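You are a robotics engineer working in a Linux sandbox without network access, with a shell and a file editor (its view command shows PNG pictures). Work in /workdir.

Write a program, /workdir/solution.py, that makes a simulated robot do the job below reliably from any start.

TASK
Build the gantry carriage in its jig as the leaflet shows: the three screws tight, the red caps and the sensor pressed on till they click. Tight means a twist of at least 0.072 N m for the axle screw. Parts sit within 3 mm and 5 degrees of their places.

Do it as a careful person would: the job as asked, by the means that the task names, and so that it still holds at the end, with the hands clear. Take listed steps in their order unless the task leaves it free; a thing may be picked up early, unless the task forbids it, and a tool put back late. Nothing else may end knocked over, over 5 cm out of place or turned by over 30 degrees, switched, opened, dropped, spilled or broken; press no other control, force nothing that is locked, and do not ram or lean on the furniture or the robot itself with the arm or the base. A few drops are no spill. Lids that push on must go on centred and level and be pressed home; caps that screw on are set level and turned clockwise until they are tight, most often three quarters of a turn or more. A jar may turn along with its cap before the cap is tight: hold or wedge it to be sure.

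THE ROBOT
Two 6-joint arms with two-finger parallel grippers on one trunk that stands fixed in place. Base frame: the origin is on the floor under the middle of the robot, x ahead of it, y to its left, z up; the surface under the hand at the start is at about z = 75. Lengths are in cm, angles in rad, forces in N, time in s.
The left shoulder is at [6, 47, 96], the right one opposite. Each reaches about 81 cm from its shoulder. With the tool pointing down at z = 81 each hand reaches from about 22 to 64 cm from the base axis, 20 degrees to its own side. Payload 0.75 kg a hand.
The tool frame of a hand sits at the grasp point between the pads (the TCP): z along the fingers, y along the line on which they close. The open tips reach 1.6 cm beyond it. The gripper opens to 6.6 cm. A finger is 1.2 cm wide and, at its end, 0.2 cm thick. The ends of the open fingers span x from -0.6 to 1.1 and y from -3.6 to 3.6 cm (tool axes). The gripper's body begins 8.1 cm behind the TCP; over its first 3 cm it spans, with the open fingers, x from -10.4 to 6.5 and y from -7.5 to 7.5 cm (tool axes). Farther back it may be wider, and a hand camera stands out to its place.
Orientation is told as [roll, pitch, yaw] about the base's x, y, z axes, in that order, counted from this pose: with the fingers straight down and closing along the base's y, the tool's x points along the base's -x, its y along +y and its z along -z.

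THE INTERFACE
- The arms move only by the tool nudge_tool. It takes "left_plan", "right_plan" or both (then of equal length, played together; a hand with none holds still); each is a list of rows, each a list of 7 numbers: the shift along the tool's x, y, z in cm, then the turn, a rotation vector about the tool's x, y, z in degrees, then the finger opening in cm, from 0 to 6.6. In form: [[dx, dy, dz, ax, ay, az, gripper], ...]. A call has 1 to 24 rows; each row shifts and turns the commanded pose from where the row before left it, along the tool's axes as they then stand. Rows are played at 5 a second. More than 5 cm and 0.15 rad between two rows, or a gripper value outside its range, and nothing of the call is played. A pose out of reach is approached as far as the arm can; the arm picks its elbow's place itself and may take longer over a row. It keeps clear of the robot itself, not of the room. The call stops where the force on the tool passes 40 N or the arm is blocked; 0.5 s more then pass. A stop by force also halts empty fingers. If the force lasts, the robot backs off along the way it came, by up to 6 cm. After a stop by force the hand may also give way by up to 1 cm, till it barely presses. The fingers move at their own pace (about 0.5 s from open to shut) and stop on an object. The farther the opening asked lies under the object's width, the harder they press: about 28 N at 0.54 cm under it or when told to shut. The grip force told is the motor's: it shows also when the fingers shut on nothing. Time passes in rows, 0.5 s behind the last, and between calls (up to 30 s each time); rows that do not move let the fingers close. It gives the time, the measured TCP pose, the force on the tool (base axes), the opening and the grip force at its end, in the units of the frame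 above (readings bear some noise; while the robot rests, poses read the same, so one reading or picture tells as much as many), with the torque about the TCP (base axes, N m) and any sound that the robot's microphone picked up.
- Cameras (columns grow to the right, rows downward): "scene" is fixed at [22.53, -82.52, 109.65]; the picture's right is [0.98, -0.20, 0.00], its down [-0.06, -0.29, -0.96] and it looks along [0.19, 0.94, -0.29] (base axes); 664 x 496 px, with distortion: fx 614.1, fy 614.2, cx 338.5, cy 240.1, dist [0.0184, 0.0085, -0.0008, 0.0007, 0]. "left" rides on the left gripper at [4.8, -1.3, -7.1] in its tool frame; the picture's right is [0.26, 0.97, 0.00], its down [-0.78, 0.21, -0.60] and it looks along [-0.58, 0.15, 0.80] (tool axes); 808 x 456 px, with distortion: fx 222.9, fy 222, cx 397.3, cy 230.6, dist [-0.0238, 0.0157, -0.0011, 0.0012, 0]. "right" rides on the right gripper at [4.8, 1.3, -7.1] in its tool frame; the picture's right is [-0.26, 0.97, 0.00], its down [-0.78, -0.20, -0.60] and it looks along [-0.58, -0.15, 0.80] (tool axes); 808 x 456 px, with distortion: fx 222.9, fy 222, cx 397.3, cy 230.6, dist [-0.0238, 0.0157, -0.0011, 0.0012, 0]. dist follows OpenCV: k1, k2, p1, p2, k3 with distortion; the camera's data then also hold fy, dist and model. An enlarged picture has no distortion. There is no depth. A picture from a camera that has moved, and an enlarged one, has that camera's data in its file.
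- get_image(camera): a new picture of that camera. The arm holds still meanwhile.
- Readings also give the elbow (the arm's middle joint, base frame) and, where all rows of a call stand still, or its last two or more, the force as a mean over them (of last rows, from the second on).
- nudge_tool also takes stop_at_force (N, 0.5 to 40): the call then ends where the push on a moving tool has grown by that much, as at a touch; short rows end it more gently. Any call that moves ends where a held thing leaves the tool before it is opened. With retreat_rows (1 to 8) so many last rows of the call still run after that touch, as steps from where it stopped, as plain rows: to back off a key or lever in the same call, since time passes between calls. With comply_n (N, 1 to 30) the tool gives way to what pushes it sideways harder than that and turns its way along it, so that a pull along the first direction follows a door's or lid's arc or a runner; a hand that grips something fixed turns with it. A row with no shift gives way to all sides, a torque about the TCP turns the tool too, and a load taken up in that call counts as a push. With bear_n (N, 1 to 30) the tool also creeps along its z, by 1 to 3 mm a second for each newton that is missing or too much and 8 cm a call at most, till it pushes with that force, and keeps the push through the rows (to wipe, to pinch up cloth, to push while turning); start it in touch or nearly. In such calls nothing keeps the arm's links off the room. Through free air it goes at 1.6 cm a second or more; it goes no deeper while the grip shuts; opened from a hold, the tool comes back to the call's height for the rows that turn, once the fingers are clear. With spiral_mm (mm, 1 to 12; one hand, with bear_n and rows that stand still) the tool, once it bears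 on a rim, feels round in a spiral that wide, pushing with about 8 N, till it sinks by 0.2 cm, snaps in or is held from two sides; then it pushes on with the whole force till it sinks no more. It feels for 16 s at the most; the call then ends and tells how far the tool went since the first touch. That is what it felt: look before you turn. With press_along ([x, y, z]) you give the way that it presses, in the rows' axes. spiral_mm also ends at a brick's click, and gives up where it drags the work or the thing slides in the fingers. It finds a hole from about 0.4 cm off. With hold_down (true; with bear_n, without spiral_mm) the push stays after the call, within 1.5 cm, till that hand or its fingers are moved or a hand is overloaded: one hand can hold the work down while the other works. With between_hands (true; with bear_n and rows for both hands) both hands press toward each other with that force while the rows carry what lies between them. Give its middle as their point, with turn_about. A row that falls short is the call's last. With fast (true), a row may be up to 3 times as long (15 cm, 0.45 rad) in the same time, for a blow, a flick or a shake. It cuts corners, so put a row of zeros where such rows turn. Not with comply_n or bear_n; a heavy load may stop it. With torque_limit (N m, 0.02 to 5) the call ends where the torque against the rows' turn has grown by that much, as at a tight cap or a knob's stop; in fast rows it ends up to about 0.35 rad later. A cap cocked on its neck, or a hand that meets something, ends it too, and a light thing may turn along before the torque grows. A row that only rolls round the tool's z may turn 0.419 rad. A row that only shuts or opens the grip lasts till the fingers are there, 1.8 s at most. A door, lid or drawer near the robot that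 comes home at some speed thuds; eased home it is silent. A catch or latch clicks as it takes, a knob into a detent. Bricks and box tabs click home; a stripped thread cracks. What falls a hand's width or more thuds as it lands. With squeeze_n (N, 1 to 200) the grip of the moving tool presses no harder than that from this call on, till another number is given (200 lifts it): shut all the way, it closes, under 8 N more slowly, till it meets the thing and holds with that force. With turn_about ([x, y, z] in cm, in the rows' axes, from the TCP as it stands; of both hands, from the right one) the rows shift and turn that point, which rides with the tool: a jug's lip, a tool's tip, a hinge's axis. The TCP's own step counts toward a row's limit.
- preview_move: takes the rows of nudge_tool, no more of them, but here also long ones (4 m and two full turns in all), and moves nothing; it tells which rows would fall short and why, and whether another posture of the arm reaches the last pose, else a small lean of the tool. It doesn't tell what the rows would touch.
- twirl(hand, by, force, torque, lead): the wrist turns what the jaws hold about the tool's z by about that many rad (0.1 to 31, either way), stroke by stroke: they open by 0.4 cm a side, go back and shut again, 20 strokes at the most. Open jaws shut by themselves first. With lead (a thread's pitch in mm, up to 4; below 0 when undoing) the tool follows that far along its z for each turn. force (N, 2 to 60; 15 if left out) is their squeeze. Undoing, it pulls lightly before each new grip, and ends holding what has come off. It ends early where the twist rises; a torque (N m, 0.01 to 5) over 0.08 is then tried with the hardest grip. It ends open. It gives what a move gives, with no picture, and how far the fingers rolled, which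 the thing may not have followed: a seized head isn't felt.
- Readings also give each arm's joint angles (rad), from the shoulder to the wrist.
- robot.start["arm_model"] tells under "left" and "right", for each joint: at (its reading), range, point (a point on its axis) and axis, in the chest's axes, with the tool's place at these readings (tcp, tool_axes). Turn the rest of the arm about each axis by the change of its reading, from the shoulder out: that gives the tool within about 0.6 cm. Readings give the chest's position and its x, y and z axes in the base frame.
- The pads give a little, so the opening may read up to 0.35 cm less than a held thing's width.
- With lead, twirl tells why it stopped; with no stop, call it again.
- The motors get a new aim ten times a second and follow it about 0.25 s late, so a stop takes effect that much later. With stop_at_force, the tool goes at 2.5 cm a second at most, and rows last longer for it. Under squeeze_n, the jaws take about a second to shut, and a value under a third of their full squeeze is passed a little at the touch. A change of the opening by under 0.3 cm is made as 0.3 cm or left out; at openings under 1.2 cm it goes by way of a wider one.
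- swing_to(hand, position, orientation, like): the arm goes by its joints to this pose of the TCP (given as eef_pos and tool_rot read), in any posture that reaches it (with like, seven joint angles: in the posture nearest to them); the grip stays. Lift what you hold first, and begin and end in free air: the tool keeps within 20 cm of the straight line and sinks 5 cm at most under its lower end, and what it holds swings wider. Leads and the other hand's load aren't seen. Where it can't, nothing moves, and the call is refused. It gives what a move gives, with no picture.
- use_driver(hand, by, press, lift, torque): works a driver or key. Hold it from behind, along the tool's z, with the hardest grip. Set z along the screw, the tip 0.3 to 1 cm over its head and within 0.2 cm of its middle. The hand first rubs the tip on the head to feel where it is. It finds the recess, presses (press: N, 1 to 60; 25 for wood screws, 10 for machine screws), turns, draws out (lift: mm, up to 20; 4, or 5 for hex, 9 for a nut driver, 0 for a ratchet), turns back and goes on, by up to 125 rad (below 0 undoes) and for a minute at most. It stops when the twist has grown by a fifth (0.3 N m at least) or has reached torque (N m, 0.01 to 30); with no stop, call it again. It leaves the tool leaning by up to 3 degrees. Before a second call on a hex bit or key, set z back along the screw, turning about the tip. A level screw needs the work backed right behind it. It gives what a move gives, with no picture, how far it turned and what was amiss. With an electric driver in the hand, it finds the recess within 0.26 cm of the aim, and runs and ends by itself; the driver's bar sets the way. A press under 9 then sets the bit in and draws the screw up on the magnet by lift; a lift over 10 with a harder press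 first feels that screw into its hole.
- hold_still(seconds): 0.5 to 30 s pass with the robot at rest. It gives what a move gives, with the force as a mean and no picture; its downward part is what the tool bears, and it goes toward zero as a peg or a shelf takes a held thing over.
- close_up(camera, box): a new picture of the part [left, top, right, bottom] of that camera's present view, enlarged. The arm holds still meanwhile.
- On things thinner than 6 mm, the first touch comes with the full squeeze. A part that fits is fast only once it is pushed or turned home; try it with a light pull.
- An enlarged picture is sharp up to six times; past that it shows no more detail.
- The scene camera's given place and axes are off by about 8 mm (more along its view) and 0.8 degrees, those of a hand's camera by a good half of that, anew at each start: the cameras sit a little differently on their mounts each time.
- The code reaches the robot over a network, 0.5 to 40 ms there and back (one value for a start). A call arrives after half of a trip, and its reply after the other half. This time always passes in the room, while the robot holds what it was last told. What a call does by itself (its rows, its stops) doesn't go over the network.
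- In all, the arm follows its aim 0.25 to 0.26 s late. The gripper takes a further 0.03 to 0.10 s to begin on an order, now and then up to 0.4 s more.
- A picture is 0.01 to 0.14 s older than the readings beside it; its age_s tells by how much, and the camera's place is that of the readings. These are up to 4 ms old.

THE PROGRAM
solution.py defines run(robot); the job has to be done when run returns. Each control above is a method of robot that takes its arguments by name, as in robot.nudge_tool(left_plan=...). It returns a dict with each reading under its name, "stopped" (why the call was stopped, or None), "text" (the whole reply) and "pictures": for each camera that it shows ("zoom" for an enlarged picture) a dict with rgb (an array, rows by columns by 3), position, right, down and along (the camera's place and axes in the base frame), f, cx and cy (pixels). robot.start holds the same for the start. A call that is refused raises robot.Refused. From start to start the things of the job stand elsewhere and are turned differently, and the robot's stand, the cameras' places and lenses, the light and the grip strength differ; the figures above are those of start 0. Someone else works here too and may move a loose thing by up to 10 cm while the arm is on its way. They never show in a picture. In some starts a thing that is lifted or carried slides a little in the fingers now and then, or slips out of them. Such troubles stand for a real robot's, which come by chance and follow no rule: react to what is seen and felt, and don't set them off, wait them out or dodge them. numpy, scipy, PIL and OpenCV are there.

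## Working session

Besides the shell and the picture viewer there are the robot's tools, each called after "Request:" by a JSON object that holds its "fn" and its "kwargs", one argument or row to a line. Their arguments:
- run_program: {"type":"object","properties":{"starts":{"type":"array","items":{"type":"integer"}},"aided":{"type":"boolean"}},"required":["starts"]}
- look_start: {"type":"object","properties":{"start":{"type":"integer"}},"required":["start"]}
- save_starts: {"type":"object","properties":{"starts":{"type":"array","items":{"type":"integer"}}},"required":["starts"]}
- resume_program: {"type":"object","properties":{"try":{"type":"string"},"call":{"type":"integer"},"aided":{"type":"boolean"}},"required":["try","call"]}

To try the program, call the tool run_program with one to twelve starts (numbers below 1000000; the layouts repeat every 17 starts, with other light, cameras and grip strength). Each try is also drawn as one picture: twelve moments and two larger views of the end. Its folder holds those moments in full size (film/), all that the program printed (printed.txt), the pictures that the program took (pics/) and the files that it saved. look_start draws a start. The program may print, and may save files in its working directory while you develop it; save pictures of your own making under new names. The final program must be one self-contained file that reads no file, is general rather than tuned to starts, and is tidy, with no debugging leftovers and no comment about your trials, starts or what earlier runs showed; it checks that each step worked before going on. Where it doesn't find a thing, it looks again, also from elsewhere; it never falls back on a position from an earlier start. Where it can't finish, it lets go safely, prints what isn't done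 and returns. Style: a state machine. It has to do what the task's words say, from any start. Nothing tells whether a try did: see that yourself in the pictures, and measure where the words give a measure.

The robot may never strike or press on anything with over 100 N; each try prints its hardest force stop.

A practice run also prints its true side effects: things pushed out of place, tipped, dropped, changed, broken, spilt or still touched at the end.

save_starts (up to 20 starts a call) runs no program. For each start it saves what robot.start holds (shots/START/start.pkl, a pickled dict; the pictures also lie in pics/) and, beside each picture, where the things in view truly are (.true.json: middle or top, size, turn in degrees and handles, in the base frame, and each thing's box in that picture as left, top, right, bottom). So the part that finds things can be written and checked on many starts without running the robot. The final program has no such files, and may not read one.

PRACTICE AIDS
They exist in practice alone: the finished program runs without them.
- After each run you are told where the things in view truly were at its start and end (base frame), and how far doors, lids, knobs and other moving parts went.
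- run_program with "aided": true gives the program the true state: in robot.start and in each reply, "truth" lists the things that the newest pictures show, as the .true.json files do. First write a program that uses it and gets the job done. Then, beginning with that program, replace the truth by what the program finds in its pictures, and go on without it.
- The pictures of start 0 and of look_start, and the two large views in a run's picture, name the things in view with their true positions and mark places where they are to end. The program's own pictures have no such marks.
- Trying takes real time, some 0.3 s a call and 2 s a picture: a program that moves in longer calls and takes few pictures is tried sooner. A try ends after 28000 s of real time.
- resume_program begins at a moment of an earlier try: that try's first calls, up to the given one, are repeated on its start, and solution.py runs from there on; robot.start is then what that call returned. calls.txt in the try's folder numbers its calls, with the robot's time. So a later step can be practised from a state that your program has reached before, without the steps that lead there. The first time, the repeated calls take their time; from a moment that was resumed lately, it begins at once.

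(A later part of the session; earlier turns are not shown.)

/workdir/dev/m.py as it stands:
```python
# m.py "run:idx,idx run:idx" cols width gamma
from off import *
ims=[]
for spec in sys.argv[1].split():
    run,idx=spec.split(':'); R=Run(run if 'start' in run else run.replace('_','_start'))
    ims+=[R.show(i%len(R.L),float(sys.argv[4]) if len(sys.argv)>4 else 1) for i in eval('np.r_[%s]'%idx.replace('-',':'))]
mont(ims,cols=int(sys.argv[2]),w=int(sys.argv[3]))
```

```bash
cd /workdir; for s in 119 121 124 131 134; do echo "=== $s"; dev/lg 050_start$s 'PLAN.*home sensor' 'step\|^      wobble' | cut -c1-130 | head -60; done
```

```text
=== 119
PLAN call 1093 t 1326.1 w 3006 home sensor
 move left False 16.5 [27.49 7.71 75.7 ] [39.44 18.54 75.86] tilts [10, 10]
 located 0.81 [ 0.05 -0.37 2.83] #225
 gripped 2.73 [ 1.25 -0.58 0.78]
 held 0.80 [-0.02 -0.13 0.29] [0.25 0.43 0.14] #226
SET_DOWN call 1108 t 1344.3 w 3027 
 held 0.71 [-0.01 -0.01 0.01] [ 0.02 0.05 -0.03] #227
 unmoved 0.71
PLAN call 1117 t 1354.4 w 3040 home sensor
 move left False 10.1 [39.36 18.54 76.04] [38.87 18. 75.33] tilts [30, 40]
 located 0.85 [ 1.16 0.98 -0.4 ] #229
 gripped 2.73 [0.09 0.45 0.24]
 held 0.77 [-0.6 -0.28 0.41] [ 0.33 -1.36 0.29] #230
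SET_DOWN call 1128 t 1364.3 w 3054 
 held 0.80 [ 0.21 -0.07 -0.24] [ 0.71 -0.09 0.35] #231
 unmoved 0.74
PLAN call 1137 t 1375.8 w 3070 home sensor
 move left True 1.9 [38.57 17.92 75.08] [43.22 0.85 80.18] tilts [10, 10]
 located 0.90 [-0.79 0.77 2.09] #233
 gripped 2.73 [0.5 0.34 0.87]
 held 0.67 [-0.55 -0.21 1.41] [0.65 1.15 0.5 ] #234
FIT call 1148 t 1384.2 w 3082 
 held 0.69 [-0.18 0.03 0.45] [0.39 0.16 0.21] #235
 unmoved 0.62
 support 0.81 [ 0.86 -0.31 1.63] [ 0.23 -0.06 -0.07] #236
 attempts 1 stays above 0.6869547056636804
PRESS call 1160 t 1402.4 w 3146 
 support 0.91 [ 0.97 -0.44 1.69] [ 0.15 -0.02 0.03] #237
 push left 10 [-0.63 -0.21 -0.07] [-1.8 4.1 14.1] 0
 push left 16 [-0.83 -0.21 0.03] [ 0.3 0.5 23.6] 0
 push left 21 [-0.91 -0.23 0.05] [-7.7 11.1 26.4] 0
 push left 25 [-0.89 -0.36 -0.04] [-8.3 11.6 30.8] 0
 push left 28 [-0.97 -0.37 0.08] [-6.5 10.2 34.8] 0
 push left 31 [-0.94 -0.41 -0. ] [-9.4 13.8 35.5] 0
 support 0.85 [ 1.04 -0.4 1.64] [ 0.16 -0.08 -0.08] #238
 inspected 0.78 [-0.11 0.17 1.58] [ 1.02 0.05 -0.77] 0 #239
PRESS call 1180 t 1419.1 w 3229 
 support 0.89 [ 1.33 -0.07 1.79] [ 0.13 -0.09 -0.08] #240
 push left 10 [ 0.07 -0.8 0.07] [ 3.3 -5.1 16.8] 0
 push left 16 [-0.03 -0.91 0.07] [-4.7 7.2 20.5] 0
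 push left 21 [-0.13 -0.91 0.17] [ 4. -7.2 30.3] 0
 push left 25 [-0.23 -0.91 0.17] [ 2.5 -3.4 34.3] 0
 push left 28 [-0.13 -1.02 0.07] [-7.7 12.2 32.1] 0
 push left 31 [-0.23 -1.02 0.17] [-1.6 3.4 39.1] 0
 support 0.86 [ 0.96 -0.1 1.31] [ 0.17 -0.08 -0.01] #241
 inspected 0.78 [ 0.13 -0.33 2.31] [ 0.56 -0.12 -0.68] 0 #242
PRESS call 1198 t 1433.8 w 3297 
 support 0.93 [ 1.09 -0.34 1.84] [ 0. -0.06 0.05] #243
 push left 10 [ 0.16 -0.4 0.18] [ 2.4 -4.9 17. ] 0
 push left 16 [ 0.06 -0.58 0.18] [ 2.8 -4.6 24.1] 0
 push left 21 [-0.04 -0.58 0.18] [-3.1 4. 27.8] 0
 push left 25 [-0.14 -0.7 0.18] [ 3.4 -3.9 34.1] 0
 push left 28 [-0.25 -0.7 0.28] [ 3.7 -5. 36.9] 0
 !! 1213 stopped in row 3 (left hand): the force on the tool passed its limit at 40 N (the readings are from after the stop); the 
 support 0.91 [ 1.14 -0.42 1.86] [ 0.19 -0.03 0.02] #244
 inspected 0.79 [-0.17 -0.04 1.22] [ 0.38 -0.11 -0.62] 0 #245
PRESS call 1219 t 1451.7 w 3363 
 support 0.91 [ 0.86 -0.53 1.91] [ 0.18 -0. 0.02] #246
 push left 10 [ 0.53 -1.45 0.15] [ 0.5 -0.9 14.3] 0
 push left 16 [ 0.33 -1.45 0.15] [-0.2 0.3 22.2] 0
=== 121
PLAN call 997 t 1248.5 w 2855 home sensor
 no move for [array([57.92, 2.52, 75.69])]
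SEARCH call 997 t 1248.5 w 2856 
 identify idler cap 1.00 0.92 [59. -3.16 75.48] #244
 identify idler cap 0.07 0.73 [ 33.77 -28.88 75.55] #248
 identify hexagon spacer 0.06 0.53 [58.03 -9.95 75.51] #257
PLAN call 1082 t 1339.8 w 2958 home sensor #262
 no move for [array([57.92, 2.44, 75.69])]
SEARCH call 1082 t 1339.8 w 2959 
 identify idler cap 1.00 0.89 [59. -3.29 75.4 ] #268
 identify round spacer 0.03 0.71 [31.16 6.69 75.51] #274
 identify axle screw 0.93 0.25 [32.32 6.67 75.4 ]
 identify idler cap 1.00 0.93 [58.78 -3.29 75.46] #276
 identify belt idler 0.00 0.30 [ 60.13 -12.87 75.71] #281
 identify guide wheel 0.00 0.46 [42.46 -8.9 75.56] #283
 identify round spacer 0.00 0.60 [ 45.36 -21.89 75.51] #285
 identify axle screw 0.62 0.40 [ 44.93 -21.69 75.4 ]
 identify round spacer 0.00 0.50 [ 45.37 -18.91 75.51] #286
 identify axle screw 0.40 0.29 [ 45.03 -18.7 75.4 ]
 identify hexagon spacer 0.00 0.66 [ 60.19 -30.61 75.51] #288
 identify idler cap 0.00 0.51 [ 59.97 -16.37 75.56] #290
 identify idler cap 1.00 0.95 [59.28 -2.86 75.62] #292
 identify hexagon spacer 0.16 0.04 [ 44.85 -18.94 75.51] #294
PLAN call 1175 t 1430.2 w 3070 home sensor #299
 no move for [array([58.01, 2.27, 75.69])]
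SEARCH call 1175 t 1430.2 w 3071 
 identify home sensor 0.85 0.98 [57.6 2.04 75.64] #305
 identify idler cap 1.00 0.90 [58.91 -3.29 75.45] #306
 identify idler cap 1.00 0.94 [58.97 -3.09 75.48] #311
 identify idler cap 0.98 0.97 [ 33.51 -28.8 75.66] #315
 identify hexagon spacer 0.00 0.34 [ 60.13 -23.89 75.51] #320
 identify idler cap 0.43 0.75 [59.69 -2.29 75.68] #322
 identify idler cap 0.96 0.96 [ 33.35 -28.97 75.61] #328
PLAN call 1256 t 1511.6 w 3168 home sensor
 no move for [array([57.85, 2.55, 75.64])]
SEARCH call 1256 t 1511.6 w 3169 
 identify idler cap 0.04 0.67 [58.42 -3.24 75.57] #339
 identify round spacer 0.00 0.54 [ 45.28 -21.82 75.51] #346
 identify axle screw 0.57 0.39 [ 45.04 -21.96 75.4 ]
 identify round spacer 0.00 0.41 [ 45.17 -18.07 75.5 ] #347
 identify axle screw 0.42 0.30 [ 45.19 -19.29 75.4 ]
 identify hexagon spacer 0.40 0.34 [ 50.83 -13.4 75.51] #350
 identify round spacer 0.12 0.36 [ 67.9 -32.58 75.53] #351
 identify axle screw 0.58 0.45 [ 67.83 -32.17 75.71]
 identify idler cap 0.09 0.72 [59.4 -2.51 75.54] #359
PLAN call 1345 t 1601.1 w 3275 home sensor #361
 no move for [array([57.94, 2.38, 75.64])]
SEARCH call 1345 t 1601.1 w 3277 
=== 124
PLAN call 1086 t 1243.5 w 2929 home sensor
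 move left False 21.0 [58.92 2.28 75.58] [25.06 22.6 75.75] tilts [35, 35]
 located 0.73 [-0.62 0.55 1.09] #217
 gripped 2.11 [-0.74 -0.44 0.2 ]
 held 0.79 [0.57 0.45 1.25] [ 0.2 11.67 -0.63] #218
SET_DOWN call 1099 t 1263.3 w 2953 
 held 0.86 [-1.26 1.16 1.39] [ -0.12 -15.03 0.37] #219
 unmoved 0.79
PLAN call 1109 t 1278.0 w 2974 home sensor
 move left False 9.4 [25.19 22.57 75.85] [28.82 15.61 75.21] tilts [40, 30]
 located 0.72 [-0.57 -0.4 -0.23] #221
 gripped 2.72 [-0.65 0.46 0.22]
 held 0.74 [ 1.32 0.84 -0.33] [2.27 9.03 1.51] #222
SET_DOWN call 1122 t 1293.1 w 2994 
 held 0.88 [-1.64 -0.43 2.22] [ 2.18 -5.99 0.57] #223
 unmoved 0.69
PLAN call 1132 t 1305.9 w 3012 home sensor
 move left True 0.9 [28.55 15.43 74.97] [47.51 11.12 80.07] tilts [10, 10]
 located 0.89 [-0.43 -0.68 0.68] #225
 gripped 2.72 [ 0.48 -1.12 1.09]
 held 0.75 [-0.44 -0.15 1.15] [1.19 1.23 0.69] #226
FIT call 1145 t 1319.7 w 3028 
 held 0.73 [-0.05 0.08 0.16] [-0.06 0.02 0.28] #227
 unmoved 0.71
 support 0.82 [-1.45 2.3 0.96] [ 0.17 0.42 -0.28] #228
 attempts 1 stays above 2.615650600125008
PRESS call 1157 t 1339.3 w 3089 
 support 0.94 [-1.23 0.71 0.92] [-0.34 0.17 -0.32] #229
 push left 10 [-0.21 0.17 -0.15] [ 4.6 -4.7 17.5] 0
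 push left 16 [-0.37 -0.14 1.07] [-5.5 3.9 21.6] 0
 push left 21 [-0.5 -0.02 1.3 ] [ 7.3 -6. 31.6] 0
 push left 25 [-0.6 0.08 1.5 ] [ 4.5 -4.6 37.3] 0
 !! 1170 stopped in row 3 (left hand): the force on the tool passed its limit at 42 N (the readings are from after the stop); the 
 support 0.92 [-1.4 0.63 0.89] [-0.38 0.28 -0.29] #230
 inspected 0.87 [-0.16 0.17 0.19] [-0.18 0.1 0.48] 0 #231
PRESS call 1176 t 1359.5 w 3162 
 support 0.93 [-1.23 0.5 0.74] [-0.47 0.12 -0.34] #232
 push left 10 [0.57 0.06 0.39] [-0.2 -0.5 14.8] 0
 push left 16 [0.47 0.16 0.69] [ 4.9 -3.6 24. ] 0
 push left 21 [0.47 0.19 0.9 ] [-1.4 -0.2 28.4] 0
 push left 25 [0.27 0.39 1.1 ] [ 3.1 -1.7 33.8] 0
 push left 28 [0.27 0.39 1.2 ] [-6.1 5.5 35.3] 0
 push left 31 [0.37 0.27 1.29] [-9.9 8.1 36.2] 0
 support 0.92 [-1.36 0.64 0.96] [-0.43 0.28 -0.34] #233
 inspected 0.83 [-0.03 0.74 -0.38] [1.1 0.45 1.02] 0 #234
PRESS call 1197 t 1377.2 w 3238 
 support 0.92 [-1.31 0.84 0.81] [-0.39 0.15 -0.35] #235
 push left 10 [ 0.35 -1.15 0.57] [-1.2 0.5 15.5] 0
 push left 16 [ 0.25 -0.76 0.68] [-0.3 -0.1 23. ] 0
 push left 21 [ 0.25 -0.76 0.98] [-4.3 3.5 28.4] 0
 push left 25 [ 0.24 -0.68 1.07] [-5.7 4.1 32.4] 0
 push left 28 [-0.06 -0.48 1.57] [ 2.5 -3.6 37.3] 0
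 !! 1214 stopped in row 2 (left hand): the force on the tool passed its limit at 42 N (the readings are from after the stop); the 
 support 0.90 [-1.32 0.84 0.69] [-0.39 0.18 -0.39] #236
 inspected 0.85 [-0.16 0.6 -0.04] [0.76 0.3 0.93] 0 #237
PRESS call 1220 t 1395.4 w 3323 
 support 0.95 [-0.97 0.47 0.56] [-0.43 0.1 -0.4 ] #238
 push left 10 [0.25 1.1 0.44] [-3.1 1. 17.7] 0
 push left 16 [0.28 1.26 0.71] [-4.2 4. 22.1] 0
 push left 21 [-0.12 1.61 0.98] [ 3.5 -1.7 33. ] 0
=== 131
PLAN call 1061 t 1277.1 w 2799 home sensor
 move right False 17.8 [ 33.82 -41.98 75.66] [ 25.06 -14.89 75.81] tilts [15, 15]
 located 0.82 [-0.22 3.56 3.12] #230
 gripped 2.12 [ 0.17 -0.14 0.32]
 held 0.89 [-1.03 -0.33 2.02] [-0.88 6.33 0.21] #231
SET_DOWN call 1077 t 1295.2 w 2818 
 held 0.88 [-0.12 -0.04 0.28] [-0.38 0.19 -0.21] #232
 unmoved 0.88
PLAN call 1086 t 1307.6 w 2836 home sensor
 move right False 10.3 [ 24.97 -14.66 75.9 ] [ 26.32 -15.61 75.28] tilts [40, 30]
 located 0.71 [-1.17 -0.17 0.89] #234
 gripped 2.71 [-0.02 -0.27 0.76]
 held 0.74 [1.95 0.1 0.71] [-0.99 12.38 -0.42] #235
SET_DOWN call 1097 t 1319.3 w 2851 
 held 0.78 [ 1.59 -0.09 2.08] [0.58 1.38 0.53] #236
 unmoved 0.25
PLAN call 1107 t 1332.4 w 2869 home sensor
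 move right True 1.0 [ 26.07 -15.45 75.03] [43.57 -4.11 80.13] tilts [10, 10]
 located 0.79 [ 1.58 -2.05 1.74] #238
 gripped 2.71 [-0.97 -0.87 1.15]
 held 0.75 [0.18 0.25 1.1 ] [-1.15 1.03 -0.21] #239
FIT call 1119 t 1345.8 w 2884 
 held 0.80 [-0.2 -0.07 0.61] [-0.19 0.63 -0.41] #240
 unmoved 0.74
 support 0.91 [ 1.07 -0.81 1.69] [-0.01 0.58 -0.33] #241
 attempts 1 stays above 0.5441885367982024
PRESS call 1131 t 1367.0 w 2953 
 support 0.87 [ 1.34 -0.75 1.27] [-0.01 0.51 -0.29] #242
 push right 10 [0.11 0.07 0.19] [ 3.6 4.6 17.9] 0
 push right 16 [0.09 0.14 0.07] [ 1.5 -0.3 24. ] 0
 push right 21 [0.09 0.15 0.08] [-5.9 -7.3 27.4] 0
 push right 25 [0. 0.14 0.07] [ 1.9 0.7 34.3] 0
 push right 28 [0. 0.14 0.07] [ 1.9 2.1 40. ] 0
 !! 1146 stopped in row 3 (right hand): the force on the tool passed its limit at 42 N (the readings are from after the stop); the
 support 0.90 [ 1.49 -0.57 1.9 ] [ 0.1 0.54 -0.17] #243
 inspected 0.66 [-1.47 -0.16 -0.19] [-0.14 1.82 -0.9 ] 0 #244
PRESS call 1152 t 1384.6 w 3030 
 support 0.85 [ 1.27 -0.62 1.42] [ 0.06 0.66 -0.33] #245
 push right 10 [-2.24 -1.04 -0.15] [ 1.1 0.8 19.2] 0
 push right 16 [-2.33 -1.01 -0.23] [-3. -3.8 27. ] 0
 push right 21 [-2.48 -1.38 -0.21] [-5.4 -6.4 29.6] 0
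 push right 25 [-2.58 -1.48 -0.21] [ -8.8 -11.3 34. ] 0
 !! 1168 stopped in row 3 (right hand): the force on the tool passed its limit at 40 N (the readings are from after the stop); the
 support 0.90 [ 1.68 -0.48 1.37] [ 0.11 0.57 -0.14] #246
 inspected 0.66 [-1.38 -0.03 0.62] [-0.18 1.87 -0.76] 0 #247
PRESS call 1174 t 1403.5 w 3101 
 support 0.89 [ 1.58 -0.45 1.32] [ 0.06 0.56 -0.14] #248
 push right 10 [-0.36 -0.67 0.03] [-6.5 -6.8 16.7] 0
 push right 16 [-0.47 -0.9 0.11] [ 4.6 5.3 27.2] 0
 push right 21 [-0.43 -0.79 0.01] [-5. -5.2 30.9] 0
 !! 1189 stopped in row 3 (right hand): the force on the tool passed its limit at 41 N (the readings are from after the stop); the
 support 0.87 [ 1.43 -0.3 1.65] [ 0.04 0.58 -0.18] #249
 inspected 0.69 [-1.32 -0.16 0.77] [-0.17 2.08 -0.44] 0 #250
PRESS call 1195 t 1421.0 w 3159 
 support 0.90 [ 1.55 -0.3 1.65] [-0.01 0.56 -0.16] #251
 push right 10 [0.53 0.06 0.16] [ 4.3 5.2 18.2] 0
 push right 16 [0.43 0.56 0.16] [-5.4 -6.1 23.5] 0
 push right 21 [0.41 0.46 0.16] [-0.6 0.2 28.9] 0
 push right 25 [0.42 0.53 0.04] [ -8.5 -10. 31.3] 0
 push right 28 [0.32 0.53 0.14] [ 1.2 0.1 39. ] 0
=== 134
PLAN call 1076 t 1264.7 w 2825 home sensor
 move right False 18.4 [ 45.27 -18.47 75.83] [ 25.46 -24.78 75.93] tilts [15, 15]
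 located 0.73 [0.64 1.37 0.92] #256
 gripped 2.11 [-0.18 0.81 -0.49]
 held 0.88 [ 0.51 -0.61 0.77] [-0.58 5.06 -0.75] #257
SET_DOWN call 1089 t 1276.1 w 2840 
 held 0.87 [0.26 0.02 0.14] [ 0.36 -0.73 -0.23] #258
 unmoved 0.85
PLAN call 1098 t 1286.1 w 2854 home sensor
 move right False 9.6 [ 25.54 -24.68 76.01] [ 33.82 -20.76 75.4 ] tilts [40, 30]
 located 0.71 [-0.33 0.95 -0.21] #260
 gripped 2.73 [0.4 0.31 0.33]
 held 0.73 [ 1.47 0.13 -0.53] [-1.02 9.3 -0.7 ] #261
SET_DOWN call 1109 t 1297.6 w 2869 
home sensor: the right hand cannot get there
RECOVER call 1109 t 1297.6 w 2869 
SET_DOWN call 1110 t 1299.2 w 2871 
 held 0.75 [-0.07 -0.04 0.15] [-0.53 -0.06 -0.27] #262
 unmoved 0.75
PLAN call 1119 t 1307.2 w 2881 home sensor
 move right False 10.0 [ 25.51 -24.66 76.12] [ 33.68 -20.89 75.4 ] tilts [40, 30]
 located 0.83 [-0.81 -0.31 -1.54] #264
 gripped 2.73 [-0.29 -0.35 -0.19]
 held 0.72 [-0.09 0.34 -0.69] [-1.07 -0.58 -0.64] #265
SET_DOWN call 1131 t 1321.6 w 2898 
 held 0.74 [ 0.16 0.12 -0.16] [-0.38 0.3 -0.23] #266
 unmoved 0.74
PLAN call 1141 t 1334.7 w 2916 home sensor
 move right True 1.0 [ 33.52 -20.56 75.15] [42.86 -3.91 80.25] tilts [10, 10]
 located 0.79 [-0.14 -0.89 1.85] #269
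 gripped 2.73 [ 0.16 -0.6 0.62]
 held 0.73 [-0.45 0.2 1.59] [-0.8 1.3 -0.65] #270
FIT call 1155 t 1349.1 w 2933 
 held 0.75 [-0.16 -0.12 0.39] [-0.06 0.22 -0.23] #271
 unmoved 0.70
 support 0.81 [0.36 0.7 1.97] [-0.02 0.11 0.33] #272
 attempts 1 stays above 0.4969076315914833
PRESS call 1166 t 1363.6 w 2986 
 support 0.83 [0.75 0.48 2.11] [0.01 0.05 0.37] #273
 push right 10 [ 0.74 0.38 -0.77] [ 3.7 4.6 16.7] 0
 push right 16 [0.85 0.91 0.24] [-2.1 -1.8 22.2] 0
 push right 21 [0.84 0.91 0.24] [-1.3 -2.3 28.9] 0
 push right 25 [0.74 1.01 0.24] [-5. -6.2 31.3] 0
 push right 28 [0.74 0.81 0.24] [-0.5 -0.4 36.7] 0
 !! 1178 stopped in row 3 (right hand): the force on the tool passed its limit at 41 N (the readings are from after the stop); the
 support 0.87 [0.86 0.72 2.09] [-0.25 0.1 0.35] #274
 inspected 0.82 [-0.3 -0.01 0.33] [ 0.79 -0.67 -0.57] 0 #275
PRESS call 1184 t 1379.4 w 3071 
 support 0.85 [0.86 0.69 1.91] [-0.01 0.08 0.35] #276
 push right 10 [ 0.21 1.75 -0.21] [-2.6 -3.6 14.5] 0
 push right 16 [ 0.08 1.53 -0.13] [ 5.3 5.6 22.3] 0
 push right 21 [ 0.01 1.62 -0.12] [-5.8 -7.6 25.8] 0
 push right 25 [-0.1 1.62 -0.03] [ 4.7 5.6 34.3] 0
 push right 28 [-0.09 1.63 -0.12] [-3.2 -4.4 33.5] 0
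 push right 31 [-0.09 1.63 -0.02] [-4.4 -4.4 37.6] 0
 support 0.84 [0.69 0.64 2.16] [-0.17 0.02 0.4 ] #277
 inspected 0.84 [-0.21 -0.25 0.65] [ 0.12 -0.5 -0.25] 0 #278
PRESS call 1202 t 1395.0 w 3152 
 support 0.83 [0.49 0.55 2.13] [0.17 0.17 0.35] #279
 push right 10 [0.42 1.63 0.31] [ 0.1 -1.1 15.2] 0
```

View /workdir/runs/050_start119/film.png

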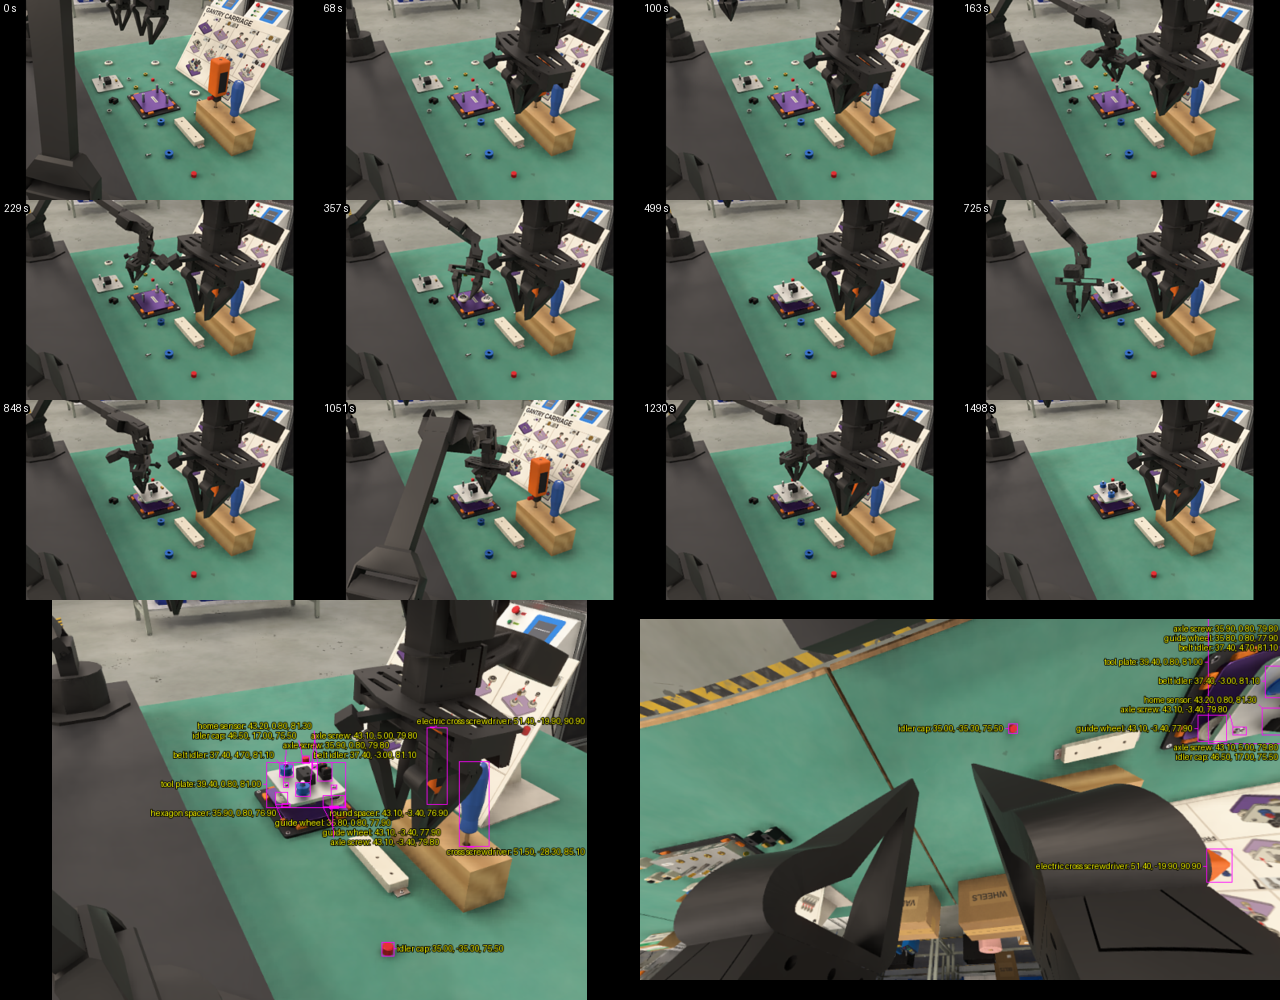

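```bash
cd /workdir; grep -h '!!' runs/050*/log.txt | cut -c1-260 | sort | uniq | head -20; grep -il "click\|sound\|thud" runs/*/printed.txt runs/*/log.txt runs/*/calls.txt 2>/dev/null | head; ls runs/050_start119/film; cat shots/0/pics/000_scene.true.json | head -c 1500; ls v | head -80
```

```text
      !! 1002 stopped in row 3 (left hand): the torque grew by the amount asked; the commanded pose is now the measured one []
      !! 1003 stopped in row 10 (left hand): the torque grew by the amount asked; the commanded pose is now the measured one []
      !! 1004 stopped in row 3 (left hand): the torque grew by the amount asked; the commanded pose is now the measured one []
      !! 1009 stopped in row 9 (left hand): the torque grew by the amount asked; the commanded pose is now the measured one []
      !! 1018 stopped in row 9 (left hand): the torque grew by the amount asked; the commanded pose is now the measured one []
      !! 1020 stopped in row 3 (left hand): the torque grew by the amount asked; the commanded pose is now the measured one []
      !! 1022 stopped in row 13 (left hand): the torque grew by the amount asked; the commanded pose is now the measured one []
      !! 1036 stopped in row 5 (left hand): the torque grew by the amount asked; the commanded pose is now the measured one []
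      !! 1146 stopped in row 3 (right hand): the force on the tool passed its limit at 42 N (the readings are from after the stop); the commanded pose is now the measured one []
      !! 1168 stopped in row 3 (right hand): the force on the tool passed its limit at 40 N (the readings are from after the stop); the commanded pose is now the measured one []
      !! 1170 stopped in row 3 (left hand): the force on the tool passed its limit at 42 N (the readings are from after the stop); the commanded pose is now the measured one []
      !! 1178 stopped in row 3 (right hand): the force on the tool passed its limit at 41 N (the readings are from after the stop); the commanded pose is now the measured one []
      !! 1189 stopped in row 3 (right hand): the force on the tool passed its limit at 41 N (the readings are from after the stop); the commanded pose is now the measured one []
      !! 1210 stopped in row 3 (right hand): the force on the tool passed its limit at 40 N (the readings are from after the stop); the commanded pose is now the measured one []
      !! 1213 stopped in row 3 (left hand): the force on the tool passed its limit at 40 N (the readings are from after the stop); the commanded pose is now the measured one []
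      !! 1214 stopped in row 2 (left hand): the force on the tool passed its limit at 42 N (the readings are from after the stop); the commanded pose is now the measured one []
      !! 1214 stopped in row 3 (right hand): the force on the tool passed its limit at 40 N (the readings are from after the stop); the commanded pose is now the measured one []
      !! 1232 stopped in row 3 (right hand): the force on the tool passed its limit at 40 N (the readings are from after the stop); the commanded pose is now the measured one []
      !! 1233 stopped in row 3 (left hand): the force on the tool passed its limit at 41 N (the readings are from after the stop); the commanded pose is now the measured one []
      !! 1251 stopped in row 3 (left hand): the force on the tool passed its limit at 40 N (the readings are from after the stop); the commanded pose is now the measured one []
00_0s.png
01_68s.png
02_100s.png
03_163s.png
04_229s.png
05_357s.png
06_499s.png
07_725s.png
08_848s.png
09_1051s.png
10_1230s.png
11_1498s.png
{"time_s": 0.0, "things": [{"name": "round spacer", "centre": [55.0, -5.9, 75.5], "size": [1.6, 1.6, 1.0], "yaw": -25.0, "tilt": 0, "foot_top_z": [75.0, 76.0]}, {"name": "round spacer", "centre": [23.6, 1.4, 75.5], "size": [1.6, 1.6, 1.0], "yaw": 62.0, "tilt": 0, "foot_top_z": [75.0, 76.0], "box": [220, 291, 231, 302]}, {"name": "hexagon spacer", "centre": [45.6, 23.1, 75.5], "size": [2.0, 1.7, 1.0], "yaw": 127.0, "tilt": 0, "foot_top_z": [75.0, 76.0], "box": [343, 239, 353, 248]}, {"name": "round spacer", "centre": [52.0, 10.8, 75.5], "size": [1.6, 1.6, 1.0], "yaw": 9.0, "tilt": 0, "foot_top_z": [75.0, 76.0], "box": [396, 259, 407, 268]}, {"name": "round spacer", "centre": [37.6, 21.7, 75.5], "size": [1.6, 1.6, 1.0], "yaw": -128.0, "tilt": 0, "foot_top_z": [75.0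, 76.0], "box": [300, 243, 309, 252]}, {"name": "hexagon spacer", "centre": [37.7, 13.6, 75.5], "size": [2.0, 1.7, 1.0], "yaw": -111.0, "tilt": 0, "foot_top_z": [75.0, 76.0], "box": [306, 258, 318, 267]}, {"name": "guide wheel", "centre": [56.5, -0.2, 75.5], "size": [3.9, 3.9, 1.1], "yaw": 72.0, "tilt": 0, "foot_top_z": [75.0, 76.1], "box": [439, 279, 462, 284]}, {"name": "guide wheel", "centre": [54.5, 32.7, 75.5], "size": [3.9, 3.9, 1.1], "yaw": 161.0, "tilt": 0, "foot_top_z": [75.0, 76.1], "box": [372, 221, 392, 231]}, {"name": "guide wheel", "centre": [34.5, 42.1, 75.5], "size": [3.9, 3.9, 1.1], "yaw": 52.0, "tilt": 0, "foot_top_z": [75.0, 76.1], "box": [266, 214, 285, 223]}, {"name": "tool plate", "centre": [28.4a.png
b.png
c.png
d.png
j.png
leaf.png
leaf2.png
sc0.png
sc1.png
sc2.png
td0.png
td1.png
```

View /workdir/v/leaf2.png

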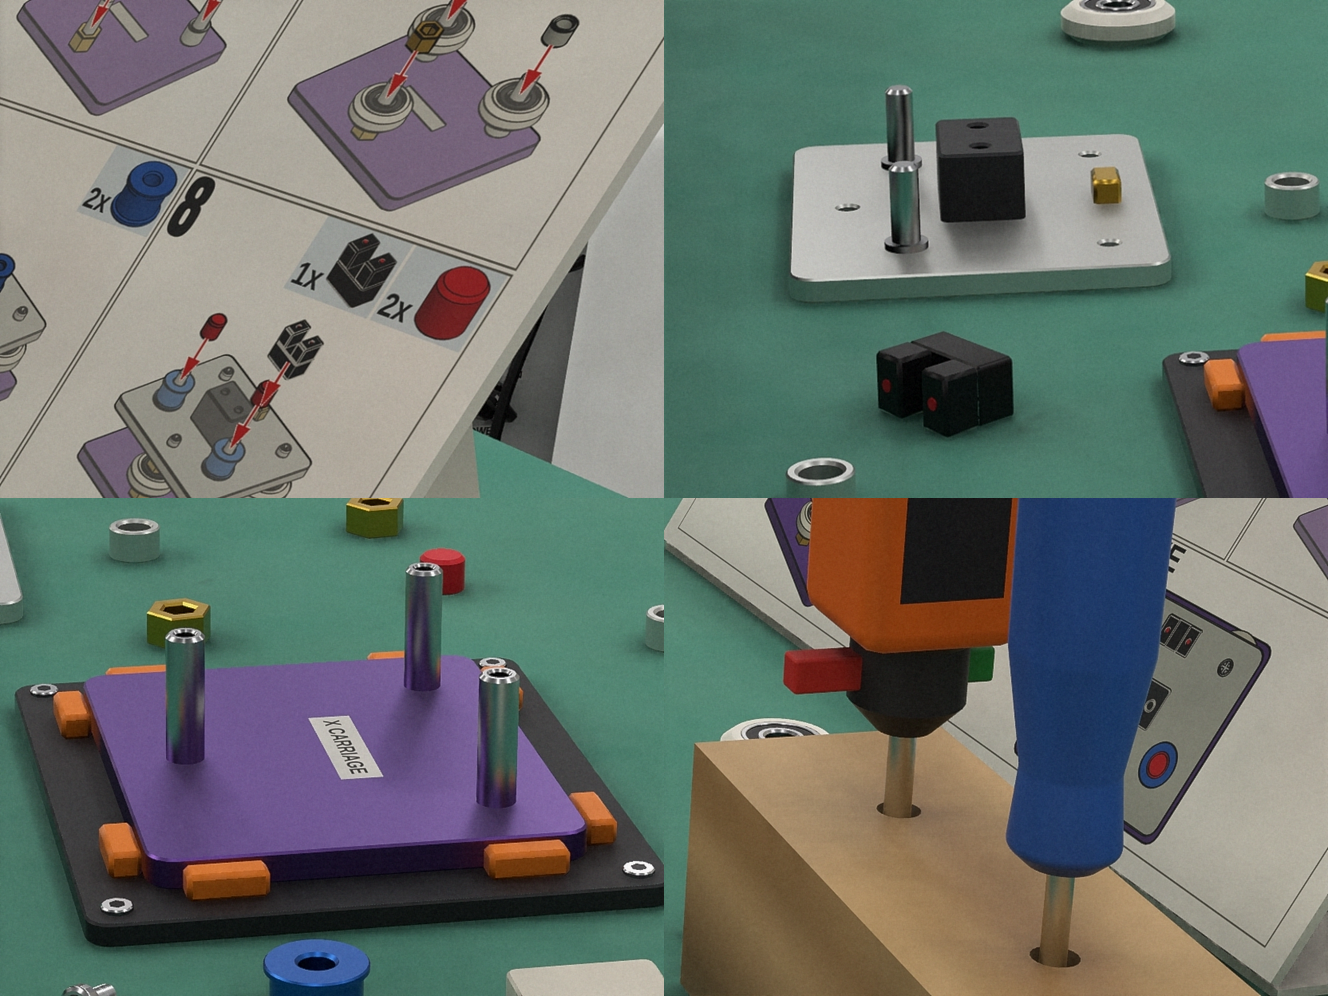

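```bash
cd /workdir/dev; python3 m.py "050_119:234,235,236,239 050_124:231 050_131:244" 2 800 0.6
```

```text
(no output)
```

View /workdir/v/a.png

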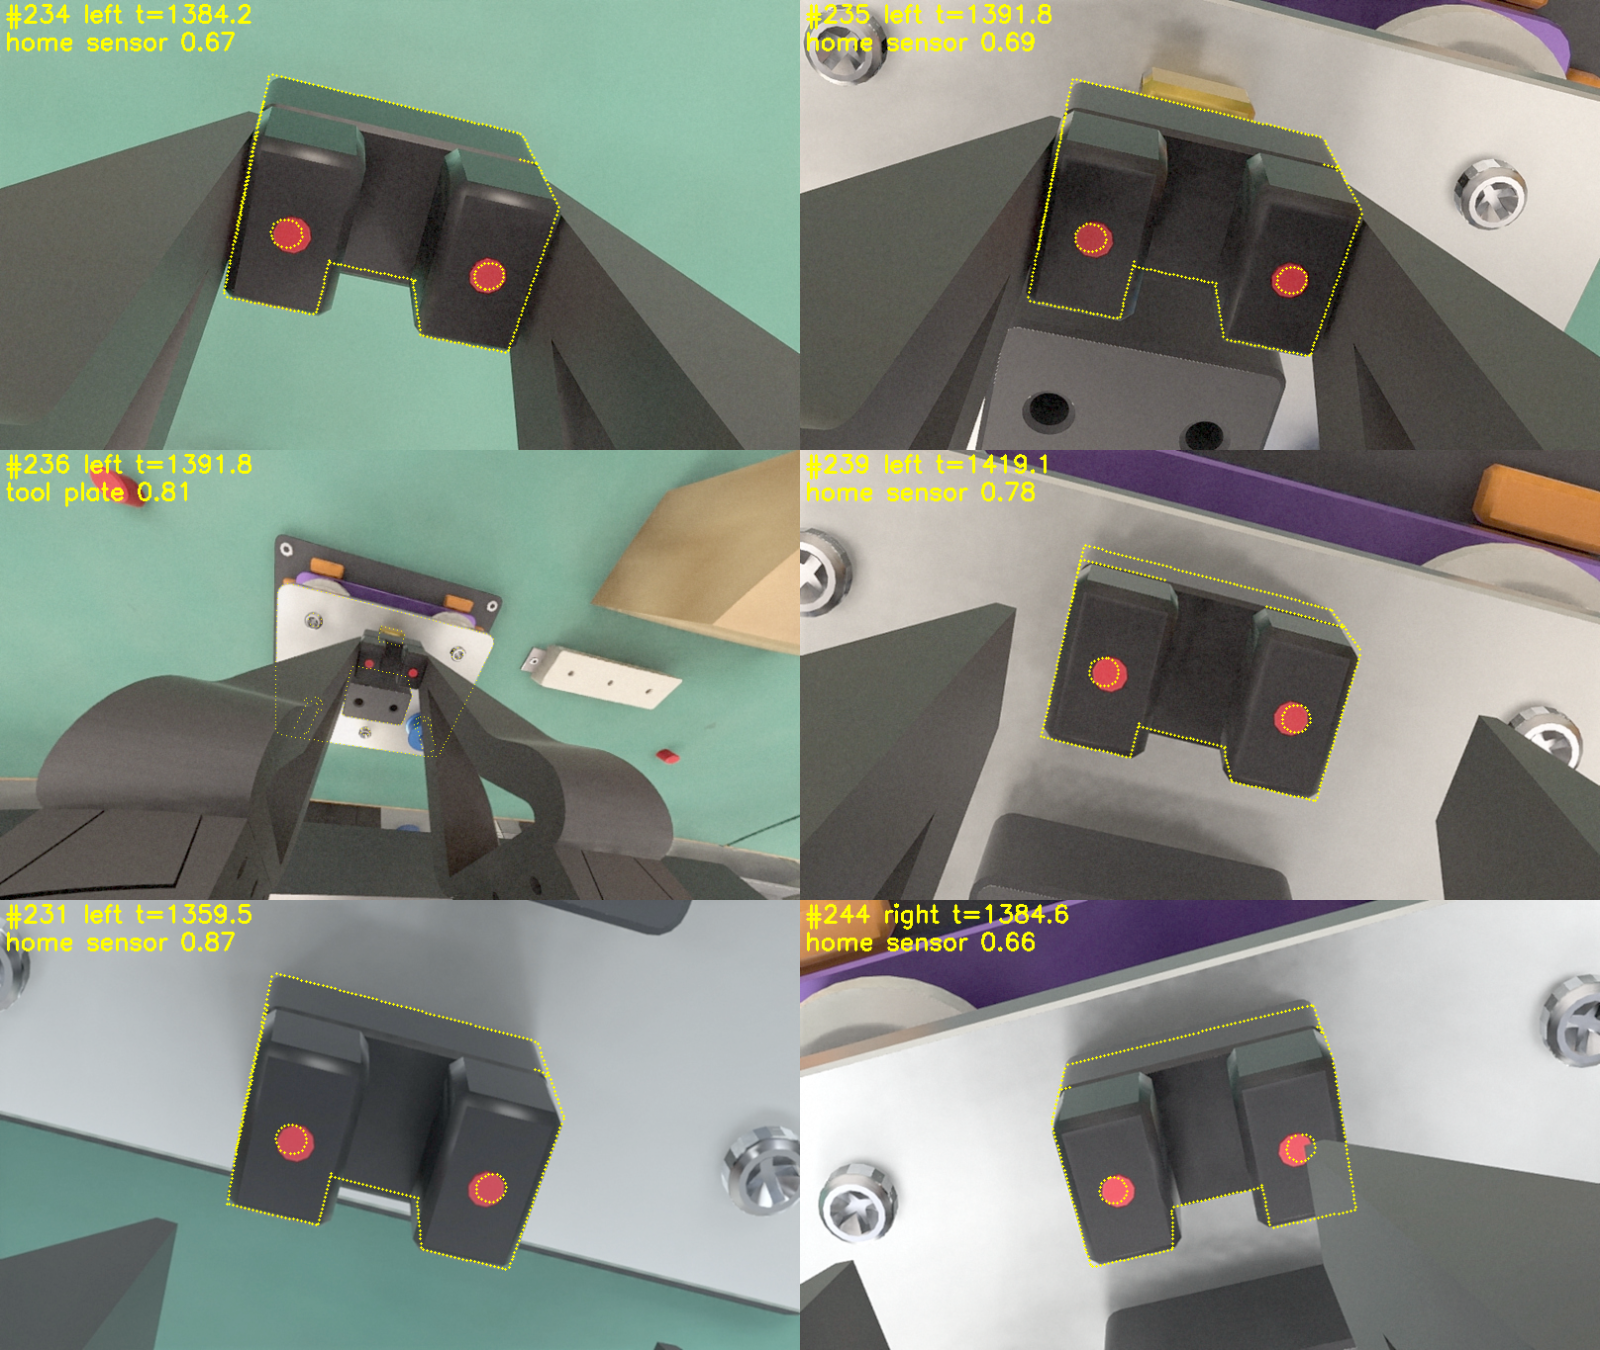

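```bash
cd /workdir; for s in 120 123 125 126 132 135 122 119 131 134; do echo "=== $s"; grep -B1 "^RECOVER" runs/050_start$s/log.txt | grep -v "^--" | paste - - | cut -c1-170 | head -8; grep "no move" runs/050_start$s/log.txt | head -1; done; echo; cat runs/050_start132/log.txt | head -40
```

```text
=== 120
tool plate: the tool plate does not sit between the fingers	RECOVER call 474 t 535.7 w 888 
axle screw in the front post: the right arm was stopped: stopped in row 2 (right hand): the force on the tool passed its limit at 40 N (the readings are from after the st
axle screw in the front post: the right hand cannot get there	RECOVER call 710 t 812.3 w 1449 
axle screw in the front post: the right hand cannot get there	RECOVER call 715 t 819.0 w 1456 
axle screw in the front post: the right hand cannot get there	RECOVER call 720 t 824.7 w 1463 
axle screw in the front post: the right hand cannot get there	RECOVER call 725 t 830.5 w 1470 
axle screw in the front post: the right hand cannot get there	RECOVER call 730 t 836.6 w 1478 
axle screw in the front post: the right hand cannot get there	RECOVER call 735 t 842.2 w 1484 
=== 123
axle screw in the rear left post: the right hand cannot get there	RECOVER call 562 t 622.5 w 914 
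    no move for []
=== 125
tool plate: the left arm was stopped: stopped in row 4 (left hand): the held thing left the tool; the commanded pose is now the measured one	RECOVER call 430 t 501.4 w 80
tool plate: the plate cannot be seen on the posts	RECOVER call 554 t 629.2 w 983 
tool plate: the plate cannot be seen on the posts	RECOVER call 562 t 636.0 w 990 
tool plate: the plate cannot be seen on the posts	RECOVER call 572 t 642.5 w 997 
tool plate: the plate cannot be seen on the posts	RECOVER call 584 t 649.4 w 1007 
tool plate: the plate cannot be seen on the posts	RECOVER call 594 t 655.9 w 1014 
tool plate: the plate cannot be seen on the posts	RECOVER call 602 t 661.8 w 1021 
tool plate: the plate cannot be seen on the posts	RECOVER call 610 t 667.8 w 1027 
    no move for []
=== 126
tool plate: the carriage cannot be made out	RECOVER call 463 t 542.3 w 845 
tool plate: the plate cannot be seen on the posts	RECOVER call 507 t 590.2 w 960 
tool plate: the plate cannot be seen on the posts	RECOVER call 517 t 596.6 w 967 
tool plate: the plate cannot be seen on the posts	RECOVER call 527 t 603.0 w 975 
tool plate: the plate cannot be seen on the posts	RECOVER call 538 t 610.2 w 983 
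tool plate: the plate cannot be seen on the posts	RECOVER call 548 t 616.5 w 990 
tool plate: the plate cannot be seen on the posts	RECOVER call 560 t 623.1 w 1000 
tool plate: the plate cannot be seen on the posts	RECOVER call 571 t 629.6 w 1008 
=== 132
lower round spacer on the rear left post: the left hand could not be calibrated on the jig	RECOVER call 70 t 83.1 w 90 
lower round spacer on the rear left post: the left hand could not be calibrated on the jig	RECOVER call 140 t 161.1 w 181 
lower round spacer on the rear left post: the left hand could not be calibrated on the jig	RECOVER call 210 t 238.7 w 280 
=== 135
axle screw in the front post: the axle screw does not sit between the fingers	RECOVER call 661 t 771.5 w 1232 
    no move for [array([63.2 , -3.67, 75.39])]
=== 122
    no move for [array([61.22, -7.27, 75.66])]
=== 119
tightening the rear right screw: the screw does not get tight	RECOVER call 909 t 1096.8 w 2318 
=== 131
tool plate: the plate cannot be seen on the posts	RECOVER call 432 t 506.6 w 815 
tool plate: the plate cannot be seen on the posts	RECOVER call 440 t 512.9 w 822 
tool plate: the plate cannot be seen on the posts	RECOVER call 452 t 520.2 w 833 
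=== 134
tool plate: the tool plate has slipped out of the fingers	RECOVER call 417 t 464.1 w 717 
home sensor: the right hand cannot get there	RECOVER call 1109 t 1297.6 w 2869 
    no move for []

PREPARE call 0 t 0 w 0 
      pic #0
      pic #1
      pic #2
      pic #3
      pic #4
      pic #5
      pic #6
      pic #7
      pic #8
      pic #9
      pic #10
      pic #11
      pic #12
      pic #13
      pic #14
      pic #15
lower round spacer on the rear left post: the left hand could not be calibrated on the jig
RECOVER call 70 t 83.1 w 90 
PREPARE call 70 t 83.1 w 90 
      pic #16
      pic #17
      pic #18
      pic #19
      pic #20
      pic #21
      pic #22
      pic #23
      pic #24
      pic #25
      pic #26
      pic #27
      pic #28
      pic #29
      pic #30
      pic #31
lower round spacer on the rear left post: the left hand could not be calibrated on the jig
RECOVER call 140 t 161.1 w 181 
PREPARE call 140 t 161.1 w 181 
      pic #32
```

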